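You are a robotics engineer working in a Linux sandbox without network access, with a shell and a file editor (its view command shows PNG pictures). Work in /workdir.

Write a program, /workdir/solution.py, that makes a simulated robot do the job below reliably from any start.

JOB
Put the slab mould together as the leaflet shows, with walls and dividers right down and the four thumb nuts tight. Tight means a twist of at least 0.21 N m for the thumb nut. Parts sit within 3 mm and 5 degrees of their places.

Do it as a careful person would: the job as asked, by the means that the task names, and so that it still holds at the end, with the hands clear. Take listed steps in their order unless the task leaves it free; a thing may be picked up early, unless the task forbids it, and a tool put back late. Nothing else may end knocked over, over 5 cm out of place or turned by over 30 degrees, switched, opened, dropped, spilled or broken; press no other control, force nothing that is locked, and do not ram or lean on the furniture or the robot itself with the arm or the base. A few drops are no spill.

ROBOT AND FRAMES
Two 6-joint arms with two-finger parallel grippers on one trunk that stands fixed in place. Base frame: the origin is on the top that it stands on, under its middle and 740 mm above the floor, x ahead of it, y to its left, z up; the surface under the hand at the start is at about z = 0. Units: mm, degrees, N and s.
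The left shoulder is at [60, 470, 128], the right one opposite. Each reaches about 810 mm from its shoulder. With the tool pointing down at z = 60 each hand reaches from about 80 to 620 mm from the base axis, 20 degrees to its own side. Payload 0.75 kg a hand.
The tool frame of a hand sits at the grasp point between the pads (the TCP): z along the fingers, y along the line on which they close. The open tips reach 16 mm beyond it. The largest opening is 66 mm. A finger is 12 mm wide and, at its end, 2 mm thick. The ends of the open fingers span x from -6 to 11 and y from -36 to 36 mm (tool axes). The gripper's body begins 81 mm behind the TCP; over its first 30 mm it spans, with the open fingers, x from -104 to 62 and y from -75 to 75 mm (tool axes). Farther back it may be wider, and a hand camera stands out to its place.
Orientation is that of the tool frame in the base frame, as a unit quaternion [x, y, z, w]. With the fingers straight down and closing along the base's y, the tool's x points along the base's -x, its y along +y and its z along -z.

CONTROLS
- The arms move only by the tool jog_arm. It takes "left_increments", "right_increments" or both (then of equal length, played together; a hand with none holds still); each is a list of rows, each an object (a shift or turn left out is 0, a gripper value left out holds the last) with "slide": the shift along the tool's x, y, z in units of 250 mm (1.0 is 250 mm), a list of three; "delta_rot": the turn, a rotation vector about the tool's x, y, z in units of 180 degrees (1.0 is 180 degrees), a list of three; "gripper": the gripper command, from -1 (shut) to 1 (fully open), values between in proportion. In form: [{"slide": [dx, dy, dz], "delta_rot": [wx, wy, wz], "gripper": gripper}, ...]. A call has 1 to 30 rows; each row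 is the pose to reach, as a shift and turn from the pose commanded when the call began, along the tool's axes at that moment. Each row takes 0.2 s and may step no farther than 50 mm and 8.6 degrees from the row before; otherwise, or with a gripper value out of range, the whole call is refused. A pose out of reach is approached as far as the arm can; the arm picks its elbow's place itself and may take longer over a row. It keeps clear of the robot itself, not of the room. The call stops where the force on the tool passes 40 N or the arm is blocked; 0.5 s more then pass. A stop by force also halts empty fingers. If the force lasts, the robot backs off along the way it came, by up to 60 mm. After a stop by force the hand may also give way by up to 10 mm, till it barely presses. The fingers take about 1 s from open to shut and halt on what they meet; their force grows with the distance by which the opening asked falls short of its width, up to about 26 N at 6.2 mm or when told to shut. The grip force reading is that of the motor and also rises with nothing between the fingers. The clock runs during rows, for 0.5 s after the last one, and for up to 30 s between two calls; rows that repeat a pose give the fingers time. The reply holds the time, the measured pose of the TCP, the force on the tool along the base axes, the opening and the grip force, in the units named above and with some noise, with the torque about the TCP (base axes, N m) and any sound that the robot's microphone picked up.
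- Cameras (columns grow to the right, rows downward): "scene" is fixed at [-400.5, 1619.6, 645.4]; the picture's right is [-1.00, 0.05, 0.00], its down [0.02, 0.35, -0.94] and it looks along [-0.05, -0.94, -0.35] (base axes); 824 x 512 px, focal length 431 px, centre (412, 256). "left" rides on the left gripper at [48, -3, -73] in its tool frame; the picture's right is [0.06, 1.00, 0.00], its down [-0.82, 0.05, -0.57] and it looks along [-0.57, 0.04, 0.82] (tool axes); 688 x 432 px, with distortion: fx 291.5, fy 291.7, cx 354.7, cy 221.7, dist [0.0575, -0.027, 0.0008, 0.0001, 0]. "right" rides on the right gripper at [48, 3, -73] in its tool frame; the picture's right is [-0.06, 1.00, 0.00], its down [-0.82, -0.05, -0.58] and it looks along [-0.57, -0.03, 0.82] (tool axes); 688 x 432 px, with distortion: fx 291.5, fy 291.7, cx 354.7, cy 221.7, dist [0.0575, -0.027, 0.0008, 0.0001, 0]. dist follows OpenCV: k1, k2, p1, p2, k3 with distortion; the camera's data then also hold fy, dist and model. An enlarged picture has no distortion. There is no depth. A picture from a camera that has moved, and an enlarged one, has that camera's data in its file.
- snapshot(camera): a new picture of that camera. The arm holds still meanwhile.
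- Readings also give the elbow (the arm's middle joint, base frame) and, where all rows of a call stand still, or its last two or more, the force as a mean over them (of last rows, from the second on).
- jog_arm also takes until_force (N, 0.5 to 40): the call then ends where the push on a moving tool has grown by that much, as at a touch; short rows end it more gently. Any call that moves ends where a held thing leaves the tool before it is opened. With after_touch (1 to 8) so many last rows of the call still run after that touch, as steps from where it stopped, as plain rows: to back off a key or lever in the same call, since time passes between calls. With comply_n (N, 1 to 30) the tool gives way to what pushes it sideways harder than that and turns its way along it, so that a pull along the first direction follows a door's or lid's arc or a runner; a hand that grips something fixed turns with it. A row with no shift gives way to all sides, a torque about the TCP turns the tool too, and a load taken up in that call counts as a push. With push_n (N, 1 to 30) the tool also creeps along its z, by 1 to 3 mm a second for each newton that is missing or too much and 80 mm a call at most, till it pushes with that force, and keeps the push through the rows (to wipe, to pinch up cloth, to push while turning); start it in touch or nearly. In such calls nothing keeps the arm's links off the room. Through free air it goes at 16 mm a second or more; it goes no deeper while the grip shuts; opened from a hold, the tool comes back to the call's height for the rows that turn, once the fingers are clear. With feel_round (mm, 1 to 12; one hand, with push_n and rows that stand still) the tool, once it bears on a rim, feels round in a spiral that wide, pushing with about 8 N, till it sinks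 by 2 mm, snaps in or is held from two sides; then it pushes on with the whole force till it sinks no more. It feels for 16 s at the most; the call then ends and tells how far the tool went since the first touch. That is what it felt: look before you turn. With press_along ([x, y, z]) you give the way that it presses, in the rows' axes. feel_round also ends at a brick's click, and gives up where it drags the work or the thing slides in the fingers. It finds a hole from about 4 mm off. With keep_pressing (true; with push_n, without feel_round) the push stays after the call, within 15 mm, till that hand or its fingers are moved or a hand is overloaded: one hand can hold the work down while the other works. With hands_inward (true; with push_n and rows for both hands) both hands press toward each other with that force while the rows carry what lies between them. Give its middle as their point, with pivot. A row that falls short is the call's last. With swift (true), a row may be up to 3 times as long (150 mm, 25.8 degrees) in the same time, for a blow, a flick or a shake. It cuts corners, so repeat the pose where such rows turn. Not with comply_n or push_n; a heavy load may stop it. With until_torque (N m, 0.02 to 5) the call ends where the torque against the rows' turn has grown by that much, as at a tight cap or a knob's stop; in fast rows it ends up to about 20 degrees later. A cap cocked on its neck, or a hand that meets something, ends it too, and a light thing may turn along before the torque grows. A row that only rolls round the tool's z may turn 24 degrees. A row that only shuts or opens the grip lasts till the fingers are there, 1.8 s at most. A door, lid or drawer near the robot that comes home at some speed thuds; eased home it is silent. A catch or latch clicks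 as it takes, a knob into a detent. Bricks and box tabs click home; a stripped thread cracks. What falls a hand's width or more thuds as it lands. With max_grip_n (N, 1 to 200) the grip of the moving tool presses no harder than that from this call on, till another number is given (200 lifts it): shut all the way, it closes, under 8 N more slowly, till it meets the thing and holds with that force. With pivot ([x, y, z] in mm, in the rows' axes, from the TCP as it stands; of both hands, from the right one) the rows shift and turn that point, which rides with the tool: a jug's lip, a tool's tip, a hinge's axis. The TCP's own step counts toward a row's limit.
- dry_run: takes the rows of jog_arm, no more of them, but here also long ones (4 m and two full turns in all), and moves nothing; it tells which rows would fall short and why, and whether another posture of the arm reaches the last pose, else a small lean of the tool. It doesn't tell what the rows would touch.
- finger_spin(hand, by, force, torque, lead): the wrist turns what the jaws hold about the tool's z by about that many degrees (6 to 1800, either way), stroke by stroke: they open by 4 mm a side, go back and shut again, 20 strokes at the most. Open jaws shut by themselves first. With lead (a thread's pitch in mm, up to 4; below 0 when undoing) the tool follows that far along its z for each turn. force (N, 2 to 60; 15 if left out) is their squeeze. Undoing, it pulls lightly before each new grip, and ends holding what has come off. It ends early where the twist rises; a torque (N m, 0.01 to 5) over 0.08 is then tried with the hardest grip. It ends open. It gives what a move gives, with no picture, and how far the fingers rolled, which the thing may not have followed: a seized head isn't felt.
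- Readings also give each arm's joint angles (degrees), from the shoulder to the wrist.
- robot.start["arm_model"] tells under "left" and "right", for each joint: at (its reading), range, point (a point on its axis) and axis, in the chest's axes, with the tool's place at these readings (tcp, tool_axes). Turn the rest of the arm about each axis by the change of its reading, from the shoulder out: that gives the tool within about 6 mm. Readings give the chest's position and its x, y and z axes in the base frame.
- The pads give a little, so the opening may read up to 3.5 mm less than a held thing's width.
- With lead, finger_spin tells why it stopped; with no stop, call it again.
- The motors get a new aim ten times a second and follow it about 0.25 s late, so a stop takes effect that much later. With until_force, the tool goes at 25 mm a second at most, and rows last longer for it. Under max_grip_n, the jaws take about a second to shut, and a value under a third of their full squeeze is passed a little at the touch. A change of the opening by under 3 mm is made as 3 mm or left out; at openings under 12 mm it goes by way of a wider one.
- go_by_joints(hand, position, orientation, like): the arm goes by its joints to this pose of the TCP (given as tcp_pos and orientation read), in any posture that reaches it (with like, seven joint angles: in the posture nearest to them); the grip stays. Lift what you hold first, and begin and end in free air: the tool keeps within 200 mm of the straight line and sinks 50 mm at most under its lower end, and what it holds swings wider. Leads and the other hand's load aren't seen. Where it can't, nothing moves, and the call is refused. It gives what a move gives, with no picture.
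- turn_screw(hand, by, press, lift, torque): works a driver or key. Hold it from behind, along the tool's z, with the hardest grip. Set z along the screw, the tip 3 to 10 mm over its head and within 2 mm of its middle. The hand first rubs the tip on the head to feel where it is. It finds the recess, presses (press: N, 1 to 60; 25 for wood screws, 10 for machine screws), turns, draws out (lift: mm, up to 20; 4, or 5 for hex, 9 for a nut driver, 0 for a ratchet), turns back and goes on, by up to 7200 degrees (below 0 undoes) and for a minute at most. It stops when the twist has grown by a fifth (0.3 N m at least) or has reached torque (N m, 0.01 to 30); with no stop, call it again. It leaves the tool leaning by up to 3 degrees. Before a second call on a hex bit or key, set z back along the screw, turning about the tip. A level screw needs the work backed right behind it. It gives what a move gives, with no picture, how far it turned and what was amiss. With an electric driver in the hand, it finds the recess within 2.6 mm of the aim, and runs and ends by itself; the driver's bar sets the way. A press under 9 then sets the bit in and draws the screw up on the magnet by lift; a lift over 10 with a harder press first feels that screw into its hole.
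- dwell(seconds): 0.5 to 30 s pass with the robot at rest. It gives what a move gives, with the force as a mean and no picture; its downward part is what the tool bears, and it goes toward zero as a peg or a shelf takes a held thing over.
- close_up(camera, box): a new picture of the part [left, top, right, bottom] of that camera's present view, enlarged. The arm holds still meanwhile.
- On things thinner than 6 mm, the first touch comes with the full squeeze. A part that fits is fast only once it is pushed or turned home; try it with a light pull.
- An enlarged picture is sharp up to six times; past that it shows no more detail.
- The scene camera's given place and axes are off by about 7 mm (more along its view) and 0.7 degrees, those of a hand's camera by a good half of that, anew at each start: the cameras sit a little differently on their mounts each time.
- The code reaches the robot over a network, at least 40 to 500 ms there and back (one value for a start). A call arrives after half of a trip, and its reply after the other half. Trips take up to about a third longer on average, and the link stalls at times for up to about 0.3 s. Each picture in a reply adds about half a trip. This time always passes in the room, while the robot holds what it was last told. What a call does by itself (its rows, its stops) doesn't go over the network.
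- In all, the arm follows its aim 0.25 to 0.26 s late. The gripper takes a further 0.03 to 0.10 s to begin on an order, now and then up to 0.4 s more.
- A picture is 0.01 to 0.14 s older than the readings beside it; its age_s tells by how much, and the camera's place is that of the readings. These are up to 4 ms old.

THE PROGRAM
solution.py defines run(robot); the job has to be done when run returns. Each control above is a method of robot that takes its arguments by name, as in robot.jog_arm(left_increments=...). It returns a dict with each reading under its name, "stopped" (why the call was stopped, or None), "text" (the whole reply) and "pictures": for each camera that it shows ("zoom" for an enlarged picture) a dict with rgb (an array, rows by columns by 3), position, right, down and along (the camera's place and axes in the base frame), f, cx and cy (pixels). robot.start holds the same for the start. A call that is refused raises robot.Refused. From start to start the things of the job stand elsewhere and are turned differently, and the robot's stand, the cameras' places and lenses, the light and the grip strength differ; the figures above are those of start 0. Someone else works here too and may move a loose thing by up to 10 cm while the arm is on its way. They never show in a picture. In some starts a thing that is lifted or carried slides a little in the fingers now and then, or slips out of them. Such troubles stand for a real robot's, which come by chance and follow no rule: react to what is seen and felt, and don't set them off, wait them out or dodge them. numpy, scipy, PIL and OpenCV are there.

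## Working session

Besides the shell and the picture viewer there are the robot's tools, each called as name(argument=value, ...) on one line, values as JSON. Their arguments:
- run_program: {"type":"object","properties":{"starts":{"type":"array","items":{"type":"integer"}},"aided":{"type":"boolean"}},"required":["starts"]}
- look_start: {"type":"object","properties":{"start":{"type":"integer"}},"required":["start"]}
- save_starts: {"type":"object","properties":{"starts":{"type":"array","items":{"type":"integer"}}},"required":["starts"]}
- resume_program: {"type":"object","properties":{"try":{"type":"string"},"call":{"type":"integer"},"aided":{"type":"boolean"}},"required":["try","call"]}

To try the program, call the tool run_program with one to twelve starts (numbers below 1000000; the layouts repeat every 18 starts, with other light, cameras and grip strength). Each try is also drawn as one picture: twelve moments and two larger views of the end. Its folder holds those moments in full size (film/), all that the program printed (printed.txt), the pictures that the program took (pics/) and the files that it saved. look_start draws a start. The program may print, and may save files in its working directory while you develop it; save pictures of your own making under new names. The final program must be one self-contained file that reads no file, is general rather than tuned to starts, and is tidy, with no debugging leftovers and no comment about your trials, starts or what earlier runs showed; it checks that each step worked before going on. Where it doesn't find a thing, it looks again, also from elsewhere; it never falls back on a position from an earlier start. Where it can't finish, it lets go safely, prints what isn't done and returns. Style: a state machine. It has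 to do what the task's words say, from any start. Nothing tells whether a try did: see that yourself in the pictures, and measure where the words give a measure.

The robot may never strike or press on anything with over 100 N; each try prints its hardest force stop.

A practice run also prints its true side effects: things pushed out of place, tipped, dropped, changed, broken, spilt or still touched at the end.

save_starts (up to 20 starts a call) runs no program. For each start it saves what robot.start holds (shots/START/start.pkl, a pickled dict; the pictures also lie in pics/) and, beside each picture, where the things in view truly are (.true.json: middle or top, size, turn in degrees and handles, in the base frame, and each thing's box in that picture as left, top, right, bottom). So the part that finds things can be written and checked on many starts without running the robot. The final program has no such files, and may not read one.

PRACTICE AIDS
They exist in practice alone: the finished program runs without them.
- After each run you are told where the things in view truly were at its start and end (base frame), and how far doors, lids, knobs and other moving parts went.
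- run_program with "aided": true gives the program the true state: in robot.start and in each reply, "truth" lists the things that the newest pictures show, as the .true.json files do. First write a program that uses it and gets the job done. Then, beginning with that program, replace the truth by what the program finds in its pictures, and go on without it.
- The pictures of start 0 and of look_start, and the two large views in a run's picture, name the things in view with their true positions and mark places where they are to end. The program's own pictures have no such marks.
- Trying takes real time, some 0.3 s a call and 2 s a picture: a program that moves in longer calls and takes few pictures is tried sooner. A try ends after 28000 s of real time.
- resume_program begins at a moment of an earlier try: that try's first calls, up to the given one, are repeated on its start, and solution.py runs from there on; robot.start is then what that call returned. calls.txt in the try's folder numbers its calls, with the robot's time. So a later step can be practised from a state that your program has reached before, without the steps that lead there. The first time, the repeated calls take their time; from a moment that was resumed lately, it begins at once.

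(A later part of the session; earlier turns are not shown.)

run_program(starts=[1010,1012,1016,2005,2016,3006,3013,4000,4009], aided=true)

```text
start 1010: the program crashed; ended at 85 s after 39 calls; force stops 0; side effects: slab side0 is still touched; picture: runs/024_start1010/film.png
truly, at the start (base frame, mm): mould base middle [248.0, -26.0, 41.0], turned -173.0 degrees; side wall middle [278.0, 330.0, 37.0], turned 169.0 degrees; end wall middle [269.0, 280.0, 37.0], turned 169.0 degrees; long divider middle [260.0, 237.0, 43.0], turned 169.0 degrees; short divider middle [253.0, 198.0, 43.0], turned 169.0 degrees; side wall middle [283.0, -325.0, 37.0], turned 0.0 degrees; end wall middle [283.0, -274.0, 37.0], turned 0.0 degrees; long divider middle [283.0, -230.0, 43.0], turned 0.0 degrees; short divider middle [283.0, -190.0, 43.0], turned 0.0 degrees; thumb nut middle [245.0, 405.0, 21.0], turned 45.0 degrees; thumb nut middle [322.0, 377.0, 21.0], turned 79.0 degrees; thumb nut middle [330.0, -378.0, 21.0], turned 67.0 degrees; plate stand middle [283.0, -281.0, 13.0], turned -90.0 degrees; plate stand middle [270.0, 287.0, 13.0], turned -101.0 degrees; slab mould leaflet middle [542.0, -31.0, 133.0], turned -89.0 degrees; face cloth middle [261.0, -557.0, 20.0], its own corners [[281.0, -484.0, 5.0], [205.0, -546.0, 3.0], [239.0, -701.0, 3.0], [358.0, -496.0, 5.0]], 35% lying open
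truly, at the end (base frame, mm): mould base middle [248.0, -26.0, 41.0], turned -173.0 degrees; side wall middle [239.0, 50.0, 130.0], turned -173.0 degrees; end wall middle [269.0, 280.0, 37.0], turned 169.0 degrees; long divider middle [260.0, 237.0, 43.0], turned 169.0 degrees; short divider middle [253.0, 198.0, 43.0], turned 169.0 degrees; side wall middle [283.0, -325.0, 37.0], turned 0.0 degrees; long divider middle [283.0, -230.0, 43.0], turned 0.0 degrees; short divider middle [283.0, -190.0, 43.0], turned 0.0 degrees; thumb nut middle [245.0, 405.0, 21.0], turned 45.0 degrees; thumb nut middle [322.0, 377.0, 21.0], turned 79.0 degrees; plate stand middle [270.0, 287.0, 13.0], turned -101.0 degrees; slab mould leaflet middle [542.0, -31.0, 133.0], turned -89.0 degrees; plate stand middle [283.0, -281.0, 13.0], turned -90.0 degrees
Traceback (most recent call last):
  File "solution.py", line 2588, in run
    job.run();log('END',dict(STAT),'cpu %.0f'%time.process_time())
    ~~~~~~~^^
  File "solution.py", line 2468, in _run
    try: state=state()
               ~~~~~^^
  File "solution.py", line 2293, in carry
    self.placement.bring()
    ~~~~~~~~~~~~~~~~~~~~^^
  File "solution.py", line 1655, in bring
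    self.observe(1)
    ~~~~~~~~~~~~^^^
  File "solution.py", line 2430, in _observe
    log(f' obs{len(keep)} s{self.support:.2f}',fm(m[0]),'|',fm(m[1]),'Fz %.0f'%TAP.last[self.arm.side+'_contact_force'][2],'su',fm((m-pre).ravel()[[0,1,4,2,5]]))
                                                                               ~~~~~~~~^^^^^^^^^^^^^^^^^^^^^^^^^^^^^^^^
KeyError: 'left_contact_force'

start 1012: the program crashed; ended at 92 s after 49 calls; force stops 0; side effects: slab side0 is still touched; picture: runs/024_start1012/film.png
truly, at the start (base frame, mm): mould base middle [288.0, 29.0, 41.0], turned -165.0 degrees; side wall middle [336.0, 351.0, 37.0], turned 177.0 degrees; end wall middle [333.0, 300.0, 37.0], turned 177.0 degrees; long divider middle [331.0, 256.0, 43.0], turned 177.0 degrees; short divider middle [329.0, 216.0, 43.0], turned 177.0 degrees; side wall middle [330.0, -312.0, 37.0], turned 0.0 degrees; end wall middle [330.0, -261.0, 37.0], turned 0.0 degrees; long divider middle [330.0, -217.0, 43.0], turned 0.0 degrees; short divider middle [330.0, -177.0, 43.0], turned 0.0 degrees; thumb nut middle [315.0, 439.0, 14.0], turned 164.0 degrees; thumb nut middle [296.0, -366.0, 21.0], turned 90.0 degrees; thumb nut middle [372.0, 403.0, 21.0], turned 87.0 degrees; thumb nut middle [369.0, -382.0, 21.0], turned -172.0 degrees; plate stand middle [334.0, 307.0, 13.0], turned -93.0 degrees; plate stand middle [330.0, -268.0, 13.0], turned -90.0 degrees; slab mould leaflet middle [589.0, 32.0, 133.0], turned -89.0 degrees
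truly, at the end (base frame, mm): mould base middle [262.0, 17.0, 41.0], turned -171.0 degrees; side wall middle [249.0, 89.0, 131.0], turned -171.0 degrees; end wall middle [333.0, 299.0, 37.0], turned 177.0 degrees; long divider middle [331.0, 255.0, 43.0], turned 177.0 degrees; short divider middle [329.0, 215.0, 43.0], turned 177.0 degrees; side wall middle [330.0, -312.0, 37.0], turned 0.0 degrees; end wall middle [330.0, -261.0, 37.0], turned 0.0 degrees; long divider middle [330.0, -217.0, 43.0], turned 0.0 degrees; short divider middle [330.0, -177.0, 43.0], turned 0.0 degrees; thumb nut middle [315.0, 439.0, 14.0], turned 164.0 degrees; thumb nut middle [296.0, -366.0, 21.0], turned 90.0 degrees; thumb nut middle [373.0, 402.0, 21.0], turned 87.0 degrees; thumb nut middle [369.0, -382.0, 21.0], turned -172.0 degrees; plate stand middle [334.0, 306.0, 13.0], turned -93.0 degrees; slab mould leaflet middle [589.0, 32.0, 133.0], turned -89.0 degrees; plate stand middle [330.0, -268.0, 13.0], turned -90.0 degrees
Traceback (most recent call last):
  File "solution.py", line 2588, in run
    job.run();log('END',dict(STAT),'cpu %.0f'%time.process_time())
    ~~~~~~~^^
  File "solution.py", line 2468, in _run
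    try: state=state()
               ~~~~~^^
  File "solution.py", line 2293, in carry
    self.placement.bring()
    ~~~~~~~~~~~~~~~~~~~~^^
  File "solution.py", line 1655, in bring
    self.observe(1)
    ~~~~~~~~~~~~^^^
  File "solution.py", line 2430, in _observe
    log(f' obs{len(keep)} s{self.support:.2f}',fm(m[0]),'|',fm(m[1]),'Fz %.0f'%TAP.last[self.arm.side+'_contact_force'][2],'su',fm((m-pre).ravel()[[0,1,4,2,5]]))
                                                                               ~~~~~~~~^^^^^^^^^^^^^^^^^^^^^^^^^^^^^^^^
KeyError: 'left_contact_force'

start 1016: the program crashed; ended at 113 s after 61 calls; force stops 0; side effects: slab side0 is still touched; picture: runs/024_start1016/film.png
truly, at the start (base frame, mm): mould base middle [276.0, 23.0, 41.0], turned -163.0 degrees; side wall middle [317.0, 344.0, 37.0], turned 167.0 degrees; end wall middle [306.0, 294.0, 37.0], turned 167.0 degrees; long divider middle [296.0, 251.0, 43.0], turned 167.0 degrees; short divider middle [288.0, 212.0, 43.0], turned 167.0 degrees; side wall middle [330.0, -312.0, 37.0], turned 0.0 degrees; end wall middle [330.0, -261.0, 37.0], turned 0.0 degrees; long divider middle [330.0, -217.0, 43.0], turned 0.0 degrees; short divider middle [330.0, -177.0, 43.0], turned 0.0 degrees; thumb nut middle [272.0, 415.0, 21.0], turned 78.0 degrees; thumb nut middle [271.0, -358.0, 21.0], turned -145.0 degrees; thumb nut middle [372.0, 378.0, 21.0], turned -45.0 degrees; thumb nut middle [383.0, -373.0, 21.0], turned 92.0 degrees; plate stand middle [307.0, 301.0, 13.0], turned -103.0 degrees; plate stand middle [330.0, -268.0, 13.0], turned -90.0 degrees; slab mould leaflet middle [595.0, -28.0, 133.0], turned -90.0 degrees
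truly, at the end (base frame, mm): mould base middle [288.0, 10.0, 41.0], turned -170.0 degrees; side wall middle [277.0, 84.0, 131.0], turned -169.0 degrees; end wall middle [306.0, 294.0, 37.0], turned 167.0 degrees; long divider middle [296.0, 251.0, 43.0], turned 167.0 degrees; short divider middle [288.0, 212.0, 43.0], turned 167.0 degrees; side wall middle [330.0, -312.0, 37.0], turned 0.0 degrees; end wall middle [330.0, -261.0, 37.0], turned 0.0 degrees; long divider middle [330.0, -217.0, 43.0], turned 0.0 degrees; short divider middle [330.0, -177.0, 43.0], turned 0.0 degrees; thumb nut middle [272.0, 415.0, 21.0], turned 78.0 degrees; thumb nut middle [271.0, -358.0, 21.0], turned -145.0 degrees; thumb nut middle [372.0, 378.0, 21.0], turned -45.0 degrees; thumb nut middle [383.0, -373.0, 21.0], turned 92.0 degrees; plate stand middle [307.0, 301.0, 13.0], turned -103.0 degrees; slab mould leaflet middle [595.0, -28.0, 133.0], turned -90.0 degrees; plate stand middle [330.0, -268.0, 13.0], turned -90.0 degrees
Traceback (most recent call last):
  File "solution.py", line 2588, in run
    job.run();log('END',dict(STAT),'cpu %.0f'%time.process_time())
    ~~~~~~~^^
  File "solution.py", line 2468, in _run
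    try: state=state()
               ~~~~~^^
  File "solution.py", line 2293, in carry
    self.placement.bring()
    ~~~~~~~~~~~~~~~~~~~~^^
  File "solution.py", line 1655, in bring
    self.observe(1)
    ~~~~~~~~~~~~^^^
  File "solution.py", line 2430, in _observe
    log(f' obs{len(keep)} s{self.support:.2f}',fm(m[0]),'|',fm(m[1]),'Fz %.0f'%TAP.last[self.arm.side+'_contact_force'][2],'su',fm((m-pre).ravel()[[0,1,4,2,5]]))
                                                                               ~~~~~~~~^^^^^^^^^^^^^^^^^^^^^^^^^^^^^^^^
KeyError: 'left_contact_force'

start 2005: the program crashed; ended at 110 s after 50 calls; force stops 0; side effects: slab side0 is still touched; picture: runs/024_start2005/film.png
truly, at the start (base frame, mm): mould base middle [250.0, 19.0, 41.0], turned 16.0 degrees; side wall middle [245.0, 337.0, 37.0], turned -173.0 degrees; end wall middle [251.0, 287.0, 37.0], turned -173.0 degrees; long divider middle [256.0, 243.0, 43.0], turned -173.0 degrees; short divider middle [261.0, 203.0, 43.0], turned -173.0 degrees; side wall middle [280.0, -312.0, 37.0], turned 0.0 degrees; end wall middle [280.0, -261.0, 37.0], turned 0.0 degrees; long divider middle [280.0, -217.0, 43.0], turned 0.0 degrees; short divider middle [280.0, -177.0, 43.0], turned 0.0 degrees; thumb nut middle [244.0, 375.0, 21.0], turned -156.0 degrees; thumb nut middle [262.0, -371.0, 21.0], turned 66.0 degrees; thumb nut middle [312.0, 408.0, 14.0], turned -82.0 degrees; thumb nut middle [314.0, -366.0, 21.0], turned 90.0 degrees; plate stand middle [280.0, -268.0, 13.0], turned -90.0 degrees; slab mould leaflet middle [531.0, 69.0, 133.0], turned -89.0 degrees; plate stand middle [250.0, 294.0, 13.0], turned -83.0 degrees
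truly, at the end (base frame, mm): mould base middle [265.0, 7.0, 41.0], turned 8.0 degrees; side wall middle [256.0, 81.0, 131.0], turned -172.0 degrees; end wall middle [251.0, 287.0, 37.0], turned -173.0 degrees; long divider middle [256.0, 243.0, 43.0], turned -173.0 degrees; short divider middle [261.0, 203.0, 43.0], turned -173.0 degrees; side wall middle [280.0, -312.0, 37.0], turned 0.0 degrees; end wall middle [280.0, -261.0, 37.0], turned 0.0 degrees; long divider middle [280.0, -217.0, 43.0], turned 0.0 degrees; short divider middle [280.0, -177.0, 43.0], turned 0.0 degrees; thumb nut middle [244.0, 375.0, 21.0], turned -156.0 degrees; thumb nut middle [312.0, 408.0, 14.0], turned -82.0 degrees; slab mould leaflet middle [531.0, 69.0, 133.0], turned -89.0 degrees; plate stand middle [250.0, 294.0, 13.0], turned -83.0 degrees
Traceback (most recent call last):
  File "solution.py", line 2588, in run
    job.run();log('END',dict(STAT),'cpu %.0f'%time.process_time())
    ~~~~~~~^^
  File "solution.py", line 2468, in _run
    try: state=state()
               ~~~~~^^
  File "solution.py", line 2293, in carry
    self.placement.bring()
    ~~~~~~~~~~~~~~~~~~~~^^
  File "solution.py", line 2555, in bring
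    _b(s)
    ~~^^^
  File "solution.py", line 1655, in bring
    self.observe(1)
    ~~~~~~~~~~~~^^^
  File "solution.py", line 2430, in _observe
    log(f' obs{len(keep)} s{self.support:.2f}',fm(m[0]),'|',fm(m[1]),'Fz %.0f'%TAP.last[self.arm.side+'_contact_force'][2],'su',fm((m-pre).ravel()[[0,1,4,2,5]]))
                                                                               ~~~~~~~~^^^^^^^^^^^^^^^^^^^^^^^^^^^^^^^^
KeyError: 'left_contact_force'

start 2016: the program crashed; ended at 90 s after 49 calls; force stops 0; side effects: slab side0 is still touched; picture: runs/024_start2016/film.png
truly, at the start (base frame, mm): mould base middle [304.0, 51.0, 41.0], turned 166.0 degrees; side wall middle [331.0, 419.0, 37.0], turned 174.0 degrees; end wall middle [326.0, 368.0, 37.0], turned 174.0 degrees; long divider middle [321.0, 324.0, 43.0], turned 174.0 degrees; short divider middle [317.0, 285.0, 43.0], turned 174.0 degrees; side wall middle [330.0, -262.0, 37.0], turned 0.0 degrees; end wall middle [330.0, -211.0, 37.0], turned 0.0 degrees; long divider middle [330.0, -167.0, 43.0], turned 0.0 degrees; short divider middle [330.0, -127.0, 43.0], turned 0.0 degrees; thumb nut middle [296.0, -316.0, 21.0], turned 90.0 degrees; thumb nut middle [413.0, 456.0, 14.0], turned 82.0 degrees; thumb nut middle [360.0, -330.0, 21.0], turned -160.0 degrees; plate stand middle [330.0, -218.0, 13.0], turned -90.0 degrees; plate stand middle [326.0, 375.0, 13.0], turned -96.0 degrees; slab mould leaflet middle [594.0, 16.0, 133.0], turned -88.0 degrees
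truly, at the end (base frame, mm): mould base middle [304.0, 51.0, 41.0], turned 166.0 degrees; side wall middle [320.0, 124.0, 128.0], turned 166.0 degrees; end wall middle [326.0, 368.0, 37.0], turned 174.0 degrees; long divider middle [321.0, 324.0, 43.0], turned 174.0 degrees; short divider middle [317.0, 285.0, 43.0], turned 174.0 degrees; side wall middle [330.0, -262.0, 37.0], turned 0.0 degrees; end wall middle [330.0, -211.0, 37.0], turned 0.0 degrees; long divider middle [330.0, -167.0, 43.0], turned 0.0 degrees; short divider middle [330.0, -127.0, 43.0], turned 0.0 degrees; thumb nut middle [413.0, 456.0, 14.0], turned 82.0 degrees; plate stand middle [327.0, 375.0, 13.0], turned -96.0 degrees; slab mould leaflet middle [594.0, 16.0, 133.0], turned -88.0 degrees; plate stand middle [330.0, -218.0, 13.0], turned -90.0 degrees
Traceback (most recent call last):
  File "solution.py", line 2588, in run
    job.run();log('END',dict(STAT),'cpu %.0f'%time.process_time())
    ~~~~~~~^^
  File "solution.py", line 2468, in _run
    try: state=state()
               ~~~~~^^
  File "solution.py", line 2293, in carry
    self.placement.bring()
    ~~~~~~~~~~~~~~~~~~~~^^
  File "solution.py", line 2555, in bring
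    _b(s)
    ~~^^^
  File "solution.py", line 1655, in bring
    self.observe(1)
    ~~~~~~~~~~~~^^^
  File "solution.py", line 2430, in _observe
    log(f' obs{len(keep)} s{self.support:.2f}',fm(m[0]),'|',fm(m[1]),'Fz %.0f'%TAP.last[self.arm.side+'_contact_force'][2],'su',fm((m-pre).ravel()[[0,1,4,2,5]]))
                                                                               ~~~~~~~~^^^^^^^^^^^^^^^^^^^^^^^^^^^^^^^^
KeyError: 'left_contact_force'

start 3006: the program crashed; ended at 92 s after 48 calls; force stops 0; side effects: slab side0 is still touched; picture: runs/024_start3006/film.png
truly, at the start (base frame, mm): mould base middle [304.0, 51.0, 41.0], turned 166.0 degrees; side wall middle [331.0, 419.0, 37.0], turned 174.0 degrees; end wall middle [326.0, 368.0, 37.0], turned 174.0 degrees; long divider middle [321.0, 324.0, 43.0], turned 174.0 degrees; short divider middle [317.0, 285.0, 43.0], turned 174.0 degrees; side wall middle [330.0, -262.0, 37.0], turned 0.0 degrees; end wall middle [330.0, -211.0, 37.0], turned 0.0 degrees; long divider middle [330.0, -167.0, 43.0], turned 0.0 degrees; short divider middle [330.0, -127.0, 43.0], turned 0.0 degrees; thumb nut middle [226.0, 464.0, 9.0], turned 49.0 degrees; thumb nut middle [296.0, -316.0, 21.0], turned 90.0 degrees; thumb nut middle [413.0, 456.0, 14.0], turned 82.0 degrees; thumb nut middle [360.0, -330.0, 21.0], turned -160.0 degrees; plate stand middle [326.0, 375.0, 13.0], turned -96.0 degrees; plate stand middle [330.0, -218.0, 13.0], turned -90.0 degrees; slab mould leaflet middle [594.0, 16.0, 133.0], turned -88.0 degrees
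truly, at the end (base frame, mm): mould base middle [304.0, 51.0, 41.0], turned 166.0 degrees; side wall middle [323.0, 123.0, 130.0], turned 166.0 degrees; end wall middle [326.0, 368.0, 37.0], turned 174.0 degrees; long divider middle [321.0, 324.0, 43.0], turned 174.0 degrees; short divider middle [317.0, 285.0, 43.0], turned 174.0 degrees; side wall middle [330.0, -262.0, 37.0], turned 0.0 degrees; end wall middle [330.0, -211.0, 37.0], turned 0.0 degrees; long divider middle [330.0, -167.0, 43.0], turned 0.0 degrees; short divider middle [330.0, -127.0, 43.0], turned 0.0 degrees; thumb nut middle [226.0, 464.0, 9.0], turned 49.0 degrees; thumb nut middle [413.0, 456.0, 14.0], turned 82.0 degrees; plate stand middle [326.0, 375.0, 13.0], turned -96.0 degrees; slab mould leaflet middle [594.0, 16.0, 133.0], turned -88.0 degrees; plate stand middle [330.0, -218.0, 13.0], turned -90.0 degrees
Traceback (most recent call last):
  File "solution.py", line 2588, in run
    job.run();log('END',dict(STAT),'cpu %.0f'%time.process_time())
    ~~~~~~~^^
  File "solution.py", line 2468, in _run
    try: state=state()
               ~~~~~^^
  File "solution.py", line 2293, in carry
    self.placement.bring()
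    ~~~~~~~~~~~~~~~~~~~~^^
  File "solution.py", line 2564, in bring
    _b(s)
    ~~^^^
  File "solution.py", line 1655, in bring
    self.observe(1)
    ~~~~~~~~~~~~^^^
  File "solution.py", line 2430, in _observe
    log(f' obs{len(keep)} s{self.support:.2f}',fm(m[0]),'|',fm(m[1]),'Fz %.0f'%TAP.last[self.arm.side+'_contact_force'][2],'su',fm((m-pre).ravel()[[0,1,4,2,5]]))
                                                                               ~~~~~~~~^^^^^^^^^^^^^^^^^^^^^^^^^^^^^^^^
KeyError: 'left_contact_force'

start 3013: the program crashed; ended at 139 s after 58 calls; force stops 0; side effects: slab side0 is still touched; picture: runs/024_start3013/film.png
truly, at the start (base frame, mm): mould base middle [250.0, 19.0, 41.0], turned 16.0 degrees; side wall middle [245.0, 337.0, 37.0], turned -173.0 degrees; end wall middle [251.0, 286.0, 37.0], turned -173.0 degrees; long divider middle [256.0, 243.0, 43.0], turned -173.0 degrees; short divider middle [261.0, 203.0, 43.0], turned -173.0 degrees; side wall middle [280.0, -312.0, 37.0], turned 0.0 degrees; end wall middle [280.0, -261.0, 37.0], turned 0.0 degrees; long divider middle [280.0, -217.0, 43.0], turned 0.0 degrees; short divider middle [280.0, -177.0, 43.0], turned 0.0 degrees; thumb nut middle [244.0, 375.0, 21.0], turned -156.0 degrees; thumb nut middle [312.0, 412.0, 14.0], turned -83.0 degrees; thumb nut middle [314.0, -366.0, 21.0], turned 90.0 degrees; plate stand middle [280.0, -268.0, 13.0], turned -90.0 degrees; slab mould leaflet middle [531.0, 68.0, 133.0], turned -89.0 degrees; plate stand middle [250.0, 293.0, 13.0], turned -83.0 degrees; face cloth middle [261.0, -557.0, 20.0], its own corners [[280.0, -484.0, 5.0], [205.0, -546.0, 3.0], [239.0, -701.0, 3.0], [357.0, -496.0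, 5.0]], 35% lying open
truly, at the end (base frame, mm): mould base middle [261.0, 11.0, 41.0], turned 10.0 degrees; side wall middle [251.0, 83.0, 130.0], turned -170.0 degrees; end wall middle [251.0, 287.0, 37.0], turned -173.0 degrees; long divider middle [256.0, 243.0, 43.0], turned -173.0 degrees; short divider middle [261.0, 203.0, 43.0], turned -173.0 degrees; side wall middle [280.0, -312.0, 37.0], turned 0.0 degrees; end wall middle [280.0, -261.0, 37.0], turned 0.0 degrees; long divider middle [280.0, -217.0, 43.0], turned 0.0 degrees; short divider middle [280.0, -177.0, 43.0], turned 0.0 degrees; thumb nut middle [244.0, 375.0, 21.0], turned -156.0 degrees; thumb nut middle [312.0, 412.0, 14.0], turned -83.0 degrees; slab mould leaflet middle [531.0, 68.0, 133.0], turned -89.0 degrees; plate stand middle [250.0, 294.0, 13.0], turned -83.0 degrees; plate stand middle [280.0, -268.0, 13.0], turned -90.0 degrees
Traceback (most recent call last):
  File "solution.py", line 2588, in run
    job.run();log('END',dict(STAT),'cpu %.0f'%time.process_time())
    ~~~~~~~^^
  File "solution.py", line 2468, in _run
    try: state=state()
               ~~~~~^^
  File "solution.py", line 2293, in carry
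    self.placement.bring()
    ~~~~~~~~~~~~~~~~~~~~^^
  File "solution.py", line 2564, in bring
    _b(s)
    ~~^^^
  File "solution.py", line 1655, in bring
    self.observe(1)
    ~~~~~~~~~~~~^^^
  File "solution.py", line 2430, in _observe
    log(f' obs{len(keep)} s{self.support:.2f}',fm(m[0]),'|',fm(m[1]),'Fz %.0f'%TAP.last[self.arm.side+'_contact_force'][2],'su',fm((m-pre).ravel()[[0,1,4,2,5]]))
                                                                               ~~~~~~~~^^^^^^^^^^^^^^^^^^^^^^^^^^^^^^^^
KeyError: 'left_contact_force'

start 4000: the program crashed; ended at 98 s after 49 calls; force stops 0; side effects: slab side0 is still touched; picture: runs/024_start4000/film.png
truly, at the start (base frame, mm): mould base middle [288.0, 29.0, 41.0], turned -165.0 degrees; side wall middle [336.0, 351.0, 37.0], turned 177.0 degrees; end wall middle [333.0, 300.0, 37.0], turned 177.0 degrees; long divider middle [331.0, 256.0, 43.0], turned 177.0 degrees; short divider middle [329.0, 216.0, 43.0], turned 177.0 degrees; side wall middle [330.0, -312.0, 37.0], turned 0.0 degrees; end wall middle [330.0, -261.0, 37.0], turned 0.0 degrees; long divider middle [330.0, -217.0, 43.0], turned 0.0 degrees; short divider middle [330.0, -177.0, 43.0], turned 0.0 degrees; thumb nut middle [315.0, 439.0, 14.0], turned 164.0 degrees; thumb nut middle [296.0, -366.0, 21.0], turned 90.0 degrees; thumb nut middle [372.0, 403.0, 21.0], turned 87.0 degrees; thumb nut middle [369.0, -382.0, 21.0], turned -172.0 degrees; plate stand middle [334.0, 307.0, 13.0], turned -93.0 degrees; plate stand middle [330.0, -268.0, 13.0], turned -90.0 degrees; slab mould leaflet middle [589.0, 32.0, 133.0], turned -89.0 degrees
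truly, at the end (base frame, mm): mould base middle [260.0, 17.0, 41.0], turned -171.0 degrees; side wall middle [253.0, 91.0, 132.0], turned -171.0 degrees; end wall middle [333.0, 300.0, 37.0], turned 177.0 degrees; long divider middle [331.0, 256.0, 43.0], turned 177.0 degrees; short divider middle [329.0, 216.0, 43.0], turned 177.0 degrees; side wall middle [330.0, -312.0, 37.0], turned 0.0 degrees; end wall middle [330.0, -261.0, 37.0], turned 0.0 degrees; long divider middle [330.0, -217.0, 43.0], turned 0.0 degrees; short divider middle [330.0, -177.0, 43.0], turned 0.0 degrees; thumb nut middle [315.0, 439.0, 14.0], turned 164.0 degrees; thumb nut middle [296.0, -366.0, 21.0], turned 90.0 degrees; thumb nut middle [372.0, 403.0, 21.0], turned 87.0 degrees; thumb nut middle [369.0, -382.0, 21.0], turned -172.0 degrees; plate stand middle [334.0, 307.0, 13.0], turned -93.0 degrees; slab mould leaflet middle [589.0, 32.0, 133.0], turned -89.0 degrees; plate stand middle [330.0, -268.0, 13.0], turned -90.0 degrees
Traceback (most recent call last):
  File "solution.py", line 2588, in run
    job.run();log('END',dict(STAT),'cpu %.0f'%time.process_time())
    ~~~~~~~^^
  File "solution.py", line 2468, in _run
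    try: state=state()
               ~~~~~^^
  File "solution.py", line 2293, in carry
    self.placement.bring()
    ~~~~~~~~~~~~~~~~~~~~^^
  File "solution.py", line 1655, in bring
    self.observe(1)
    ~~~~~~~~~~~~^^^
  File "solution.py", line 2430, in _observe
    log(f' obs{len(keep)} s{self.support:.2f}',fm(m[0]),'|',fm(m[1]),'Fz %.0f'%TAP.last[self.arm.side+'_contact_force'][2],'su',fm((m-pre).ravel()[[0,1,4,2,5]]))
                                                                               ~~~~~~~~^^^^^^^^^^^^^^^^^^^^^^^^^^^^^^^^
KeyError: 'left_contact_force'

start 4009: the program crashed; ended at 75 s after 38 calls; force stops 0; side effects: slab side0 is still touched; picture: runs/024_start4009/film.png
truly, at the start (base frame, mm): mould base middle [308.0, 14.0, 41.0], turned -94.0 degrees; side wall middle [327.0, 342.0, 37.0], turned 176.0 degrees; end wall middle [323.0, 291.0, 37.0], turned 176.0 degrees; long divider middle [320.0, 248.0, 43.0], turned 176.0 degrees; short divider middle [317.0, 208.0, 43.0], turned 176.0 degrees; side wall middle [335.0, -317.0, 37.0], turned -1.0 degrees; end wall middle [335.0, -266.0, 37.0], turned -1.0 degrees; long divider middle [336.0, -222.0, 43.0], turned -1.0 degrees; short divider middle [336.0, -182.0, 43.0], turned -1.0 degrees; thumb nut middle [300.0, 442.0, 14.0], turned -179.0 degrees; thumb nut middle [224.0, -367.0, 9.0], turned 164.0 degrees; thumb nut middle [365.0, 394.0, 21.0], turned 86.0 degrees; thumb nut middle [368.0, -371.0, 21.0], turned 89.0 degrees; plate stand middle [335.0, -273.0, 13.0], turned -91.0 degrees; slab mould leaflet middle [575.0, 21.0, 133.0], turned -83.0 degrees; plate stand middle [324.0, 298.0, 13.0], turned -94.0 degrees
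truly, at the end (base frame, mm): mould base middle [308.0, 14.0, 41.0], turned -94.0 degrees; side wall middle [383.0, 7.0, 131.0], turned 86.0 degrees; end wall middle [323.0, 291.0, 37.0], turned 176.0 degrees; long divider middle [320.0, 248.0, 43.0], turned 176.0 degrees; short divider middle [317.0, 208.0, 43.0], turned 176.0 degrees; side wall middle [335.0, -317.0, 37.0], turned -1.0 degrees; end wall middle [335.0, -266.0, 37.0], turned -1.0 degrees; long divider middle [336.0, -222.0, 43.0], turned -1.0 degrees; short divider middle [336.0, -182.0, 43.0], turned -1.0 degrees; thumb nut middle [300.0, 442.0, 14.0], turned -179.0 degrees; thumb nut middle [224.0, -367.0, 9.0], turned 164.0 degrees; thumb nut middle [365.0, 394.0, 21.0], turned 86.0 degrees; thumb nut middle [368.0, -371.0, 21.0], turned 89.0 degrees; slab mould leaflet middle [575.0, 21.0, 133.0], turned -83.0 degrees; plate stand middle [335.0, -273.0, 13.0], turned -91.0 degrees; plate stand middle [324.0, 298.0, 13.0], turned -94.0 degrees
Traceback (most recent call last):
  File "solution.py", line 2588, in run
    job.run();log('END',dict(STAT),'cpu %.0f'%time.process_time())
    ~~~~~~~^^
  File "solution.py", line 2468, in _run
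    try: state=state()
               ~~~~~^^
  File "solution.py", line 2293, in carry
    self.placement.bring()
    ~~~~~~~~~~~~~~~~~~~~^^
  File "solution.py", line 1655, in bring
    self.observe(1)
    ~~~~~~~~~~~~^^^
  File "solution.py", line 2430, in _observe
    log(f' obs{len(keep)} s{self.support:.2f}',fm(m[0]),'|',fm(m[1]),'Fz %.0f'%TAP.last[self.arm.side+'_contact_force'][2],'su',fm((m-pre).ravel()[[0,1,4,2,5]]))
                                                                               ~~~~~~~~^^^^^^^^^^^^^^^^^^^^^^^^^^^^^^^^
KeyError: 'left_contact_force'
```

```bash
cd /workdir && cat build.sh && cat dev/dbg.py && cat dev/d_log.py && cat dev/p_fault.py && wc -l src/*
```

```text
#!/bin/bash
# build.sh [dev tail files...] : concatenates src (+ dev tails) into solution.py
cd /workdir; cat src/*.py "$@" > solution.py; python3 -c "import ast;ast.parse(open('solution.py').read())" && wc -l solution.py


# ======== dev only
import os, pickle, time, traceback
np.set_printoptions(suppress=True,linewidth=200,precision=2)
_src=open('/workdir/dev/dv.py').read()
exec(_src[_src.index('def campose'):])
class Tap:
    """wraps robot: remembers clock, truth, last reply"""
    def __init__(s,r): s.r=r;s.start=r.start;s.Refused=r.Refused;s.clock=0;s.truth=r.start.get('truth');s.n=0;s.last=None;s.pic=None
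    def __getattr__(s,k):
        f=getattr(s.r,k)
        def g(**a):
            r=f(**a);s.n+=1;s.clock=r.get('clock',s.clock);s.last=r
            if r.get('truth'): s.truth=r['truth']
            if r.get('pictures'): s.pic=next(iter(r['pictures'].values()))
            return r
        return g
def true_of(tap,name): return [o for o in tap.truth if o['name']==name]
LOG=open('log.txt','w');SHOTS=[]
def log(*a): print('%4.0f'%TAP.clock,*a,file=LOG,flush=True)
fm=lambda v,p=1:' '.join('%.*f'%(p,x) for x in np.ravel(v))
def jpg(name,im): SHOTS.append(1);cv2.imwrite(f'{len(SHOTS):03d}_{TAP.clock:.0f}_{name}.jpg',im,[1,80])
_obs=Placement.observe
def _observe(self,count):
    keep=[];_v=self.views
    def vs(c): r=_v(c);keep.extend(r);return r
    self.views=vs
    try:
        self.expect();pre=self.miss();m=_obs(self,count)
        log(f' obs{len(keep)} s{self.support:.2f}',fm(m[0]),'|',fm(m[1]),'Fz %.0f'%TAP.last[self.arm.side+'_contact_force'][2],'su',fm((m-pre).ravel()[[0,1,4,2,5]]))
        return m
    finally:
        del self.views
        for v in keep[-2:]: jpg('o',draw(v,[self.part,*self.mould.bodies],[self.part,*self.mould.bodies,self.hand()]))
Placement.observe=_observe
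_reg=Mould.register
def _register(self,view,blockers=(),*a,**k):
    try: return _reg(self,view,blockers,*a,**k)
    except Trouble:
        w=view.pose;view.pose=inv(self.pose)@w;jpg('regfail',draw(view,self.bodies,[*self.bodies,*blockers]));view.pose=w;raise
Mould.register=_register
_loc=Stand.locate
def _locate(self,view,shape,slack):
    try:
        p=_loc(self,view,shape,slack);shape is self.dropped and log(' askew',fm(difference(inv(self.pose_of(shape))@p,np.eye(4))),[(fm(apply(inv(p),x['centre']),0),x.get('tilt')) for x in TAP.truth or [] if x['name']==shape.name and norm(x['centre']-p[:3,3])<60]);jpg('stand',draw(view,[Body(p,shape)]));return p
    except Trouble: jpg('standfail',draw(view,[self.body]));raise
Stand.locate=_locate
_steer=Arm.steer
def steer(self,goal,point,lever,**k):
    n=TAP.n;_steer(self,goal,point,lever,**k)
    S=self.slopes(point)[:,[0,1,4,5]];w=difference(goal@pose(point),self.pose@pose(point))[[0,1,2,5]];st=np.linalg.solve(S,w);st[1]=0
    log(' steer',fm(S@st*(1,1,0,lever*DEG),2),'h %.1f'%-w[2],'in',TAP.n-n)
Arm.steer=steer
_wig=Arm.wiggle
def wiggle(self,p,r,l): log(' wiggle',r);STAT['wiggle']+=1;_wig(self,p,r,l)
Arm.wiggle=wiggle
STAT=Counter();CUR=['']
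_res=Arm.resume
def resume(self,r,a):
    if r.get('stopped') or 'reach' in r['text']: log(' STOP',self.side,r.get('stopped'),fm(self.pose[:3,3],0),[l for l in r['text'].split('\n') if 'reach' in l])
    _res(self,r,a)
Arm.resume=resume
def _run(self,state=None):
    state=state or self.look_round;last=None
    while state:
        if state.__name__ not in('turn_down','regrip_nut','take_nut','release_plate'): log('==',state.__name__,self.arm.side if self.arm else '',self.slot.shape.name if self.slot else '','call',TAP.n)
        last=state
        try: state=state()
        except self.troubles as t:
            log('TROUBLE',repr(t),[f'{f.name}:{f.lineno}' for f in traceback.extract_tb(t.__traceback__)][1:]);state=self.recover(state,t);isinstance(t,Slipped) and scene('slip')
        if state and not any(a.load for a in self.room.arms) and state.__name__=='choose': save(self)
Job.run=_run
def save(job):
    M=job.mould;slots=[s for p in PLATE_STEPS for s in p]+NUT_SLOTS
    pickle.dump(dict(start={k:v for k,v in START.items()},arms=[{k:getattr(a,k) for k in('aim','rest_lag','eye')}|{'errors':a.links.errors} for a in job.room.arms],leaflet=job.room.leaflet,origin=job.origin,mould=M.pose,
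      parts={slots.index(s):b.pose for s,b in M.parts.items()},stands=[(job.stands[a].body.pose,[PLATES.index(p[0]) for p in job.stands[a].body.parts]) for a in job.room.arms]),open(f'state_{TAP.n}.pkl','wb'))
def restore(robot,path):
    global TAP,START
    d=pickle.load(open(path,'rb'));now=robot.start;START=d['start'];TAP=Tap(robot);TAP.start=START;job=Job(TAP);TAP.clock=now.get('clock',0)
    slots=[s for p in PLATE_STEPS for s in p]+NUT_SLOTS;job.stands={}
    for a,e,(T,left) in zip(job.room.arms,d['arms'],d['stands']):
        a.aim,a.rest_lag,a.eye,a.links.errors=e['aim'],e['rest_lag'],e['eye'],e['errors'];a.take(TAP.dwell(seconds=.5));job.stands[a]=Stand(T)
        for i,s in enumerate(PLATES):
            if i not in left: job.stands[a].give(s)
    job.room.leaflet,job.origin,job.mould=d['leaflet'],d['origin'],Mould(d['mould'])
    for i,T in d['parts'].items(): job.mould.parts[slots[i]]=Body(T,slots[i].shape)
    return job
desc=lambda T:'%s t%.0f h%.0f'%(fm(T[:3,3],0),angle_between(T[:3,2],Z),heading(T[:3,2]))
def crop(v,n,size=240):
    s=size/v.span(n.pose[:3,3],70);im=draw(v,[n],scale=s,flip=False);c=((v.project(n.pose[:3,3])[0]+.5)*s)
    return cv2.getRectSubPix(im,(size,size),tuple(map(float,c)))[::-1,::-1].copy()
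def tnut(p):
    n=[o for o in TAP.truth or [] if o['name']=='thumb nut' and norm(o['centre']-p[:3])<40]
    return [(o['centre'],o['tilt']) for o in n]
def dump(name,views,**k):
    pickle.dump(dict(views=[dict(image=v.image.astype(np.float16),pose=v.pose.copy(),focal=v.focal,centre=v.centre,lens=v.lens,size=v.size,blind=np.packbits(v.blind)) for v in views],truth=TAP.truth,**k),open(f'{name}_{TAP.n}.pkl','wb'))
_match=match_nut;SCORE=[0]
def match_nut(*a): r=_match(*a);SCORE[0]=r[0];return r
_read=read_nut
def read_nut(views,centre):
    if TAP.truth: dump('read',views,centre=centre)
    try: T=_read(views,centre)
    except Lost: log(' read FAIL %.0f'%SCORE[0],fm(centre,0),tnut(centre));jpg('readfail',np.hstack([crop(v,Body(pose(centre),NUT)) for v in views]));raise
    n=Body(T,NUT);log(' read %.0f s%.2f'%(SCORE[0],Fit(views,[n],{}).support(n)),desc(T),tnut(T[:3,3]));jpg('read',np.hstack([crop(v,n) for v in views]));return T
_fol=follow_nut
def follow_nut(view,frame,reach):
    try: T=_fol(view,frame,reach)
    except Lost: log(' follow FAIL %.0f'%SCORE[0],tnut(frame[:3,3]));jpg('followfail',crop(view,Body(frame,NUT)));raise
    n=Body(T,NUT);log(' follow %.0f s%.2f'%(SCORE[0],Fit([view],[n],{}).support(n)),fm((T-frame)[:2,3]));jpg('follow',crop(view,n));return T
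_take=NutYard.take
def take(self,nut,hand,exact):
    _take(self,nut,hand,exact);g=self.arm.load.grip
    log(' took pitch %.0f'%(np.arcsin(-hand[2,0])/DEG),'yaw %.0f'%heading(-hand[:3,0]),'off',fm((g-inv(hand)@nut)[:3,3]),'w',self.arm.opening)
NutYard.take=take
def wrapm(cls,name,f):
    old=getattr(cls,name)
    def new(self,*a,**k): n=TAP.n;r=old(self,*a,**k);f(self,r,TAP.n-n);return r
    setattr(cls,name,new)
wrapm(NutPlacement,'stroke',lambda s,r,n:log(' stroke',r,'turned %.0f'%s.turned,'F',fm(TAP.last[s.arm.side+'_contact_force'],0),'Tz %.2f'%s.arm.torque[2],'w',s.arm.opening,'dz %.1f'%(s.arm.pose[2,3]-s.part.pose[2,3])))
wrapm(NutPlacement,'off_centre',lambda s,r,n:log(' off',fm(r),'at',fm(s.part.pose[:2,3])))
wrapm(NutPlacement,'tighten',lambda s,r,n:log(' tighten %.2f drag %.2f'%(s.twist,np.median(s.drags)),'in',n,'grip',TAP.last[s.arm.side+'_grasp_force']))
wrapm(NutPlacement,'inspect',lambda s,r,n:log(' inspect %.1f'%r,tnut(apply(s.mould.pose,s.slot.pose[:3,3]))))
_meas=Mould.measure
def measure(self,views,part,*a):
    r=_meas(self,views,part,*a)
    if len(a)==2: jpg('insp',draw(views[0],[part,*self.bodies]))
    return r
Mould.measure=measure
_sl=survey_leaflet
def survey_leaflet(s,b):
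    T=_sl(s,b);o=[o for o in TAP.truth or [] if 'leaflet' in o['name']];l=Body(T,LEAFLET)
    log(' leaflet s%.2f'%Fit([x.view for x in s if x.body is b],[l],{}).support(l),[(fm(apply(inv(T),o['centre']),0),round(heading(T[:3,0])-90-o['yaw'])) for o in o]);return T
def scene(tag):
    r=TAP.close_up(camera='scene',box=[110,170,350,320]);jpg(tag,next(iter(r['pictures'].values()))['rgb'][...,::-1])
    log('  truth',[(o['name'][:5],fm(o['centre'],0),o.get('tilt')) for o in TAP.truth or [] if 'leaf' not in o['name']])
def run(robot):
    global TAP,START
    START=robot.start;TAP=Tap(robot);Job(TAP).run();log('END',dict(STAT),'cpu %.0f'%time.process_time())
def run(robot):
    global TAP,START
    START=robot.start;TAP=Tap(robot);job=Job(TAP);room=job.room;seed=int(os.getcwd().split('start')[-1]);mode=seed//1000;rng=np.random.default_rng(seed);done=Counter()
    def once(key,n=1): done[key]+=1;return done[key]<=n
    def no_nuts(): job.given_up+=NUT_SLOTS
    if mode==1: # every plate drops once
        no_nuts();real=room.rise
        def rise(a):
            if a.load and job.slot.shape is not SIDE_WALL and once(job.slot):
                a.line(raised(a.pose,rng.uniform(45,80)));a.grip(job.slot.shape.size[1]+3);raise Slipped('injected')
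            real(a)
        room.rise=rise
    if mode==2: # retake every first plate of a pair; then put the last one back
        no_nuts();_s=Placement.seated;_b=Placement.bring
        Placement.seated=lambda s:_s(s) and not once(s.slot.shape,2)
        def bring(s):
            _b(s)
            if len(job.mould.parts)==7: raise Trouble('injected')
        Placement.bring=bring
    if mode==3: # wrong beliefs about mould and stands
        no_nuts();_b=Placement.bring;_p=Job.pick_plate
        def kick(T,d,y): a=rng.uniform(0,360);return nudged(T,np.r_[turn_z(a)@X*d,0,0,rng.choice([-y,y])])
        def bring(s):
            n=len(job.mould.parts)
            if n in(0,3,6) and once(('m',n)): job.mould.pose=kick(job.mould.pose,rng.uniform(40,90),15);log('KICK mould')
            _b(s)
        Placement.bring=bring
        def pick_plate(s):
            n=len(job.mould.parts)
            if n in(1,4,7) and once(('s',n)): st=job.stands[job.arm];st.body.pose=kick(st.body.pose,rng.uniform(40,90),15);log('KICK stand')
            return _p(s)
        Job.pick_plate=pick_plate
    if mode==4: # nuts: drop at lift, lost in regrip, put back, false early tightness
        real=room.rise;_r=NutPlacement.regrip;_b=Placement.bring;_t=NutPlacement.stroke;k=lambda:len(job.mould.parts)-8
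        def rise(a):
            if a.load and a.load.shape is NUT and once(job.slot):
                a.line(raised(a.pose,rng.uniform(45,80)));a.grip(31);raise Slipped('injected')
            real(a)
        room.rise=rise
        def regrip(s):
            _r(s)
            if k() in(0,1) and s.turned>700 and once(('r',k())): raise Lost('injected')
        NutPlacement.regrip=regrip
        _i=NutPlacement.__init__
        def init(s,*a):
            if k()==2 and once('pb'): raise Trouble('injected')
            _i(s,*a)
        NutPlacement.__init__=init
        NutPlacement.stroke=lambda s:_t(s) or (k()==3 and s.turned>700 and once('t'))
    job.run();log('END',dict(STAT),'cpu %.0f'%time.process_time())
   108 src/a_head.py
   157 src/b_shapes.py
   238 src/c_vision.py
   378 src/d_arm.py
   160 src/e_survey.py
   115 src/f_room.py
   141 src/g_cell.py
   261 src/h_mould.py
   159 src/i_place.py
   420 src/j_nuts.py
   262 src/k_job.py
  2399 total
```

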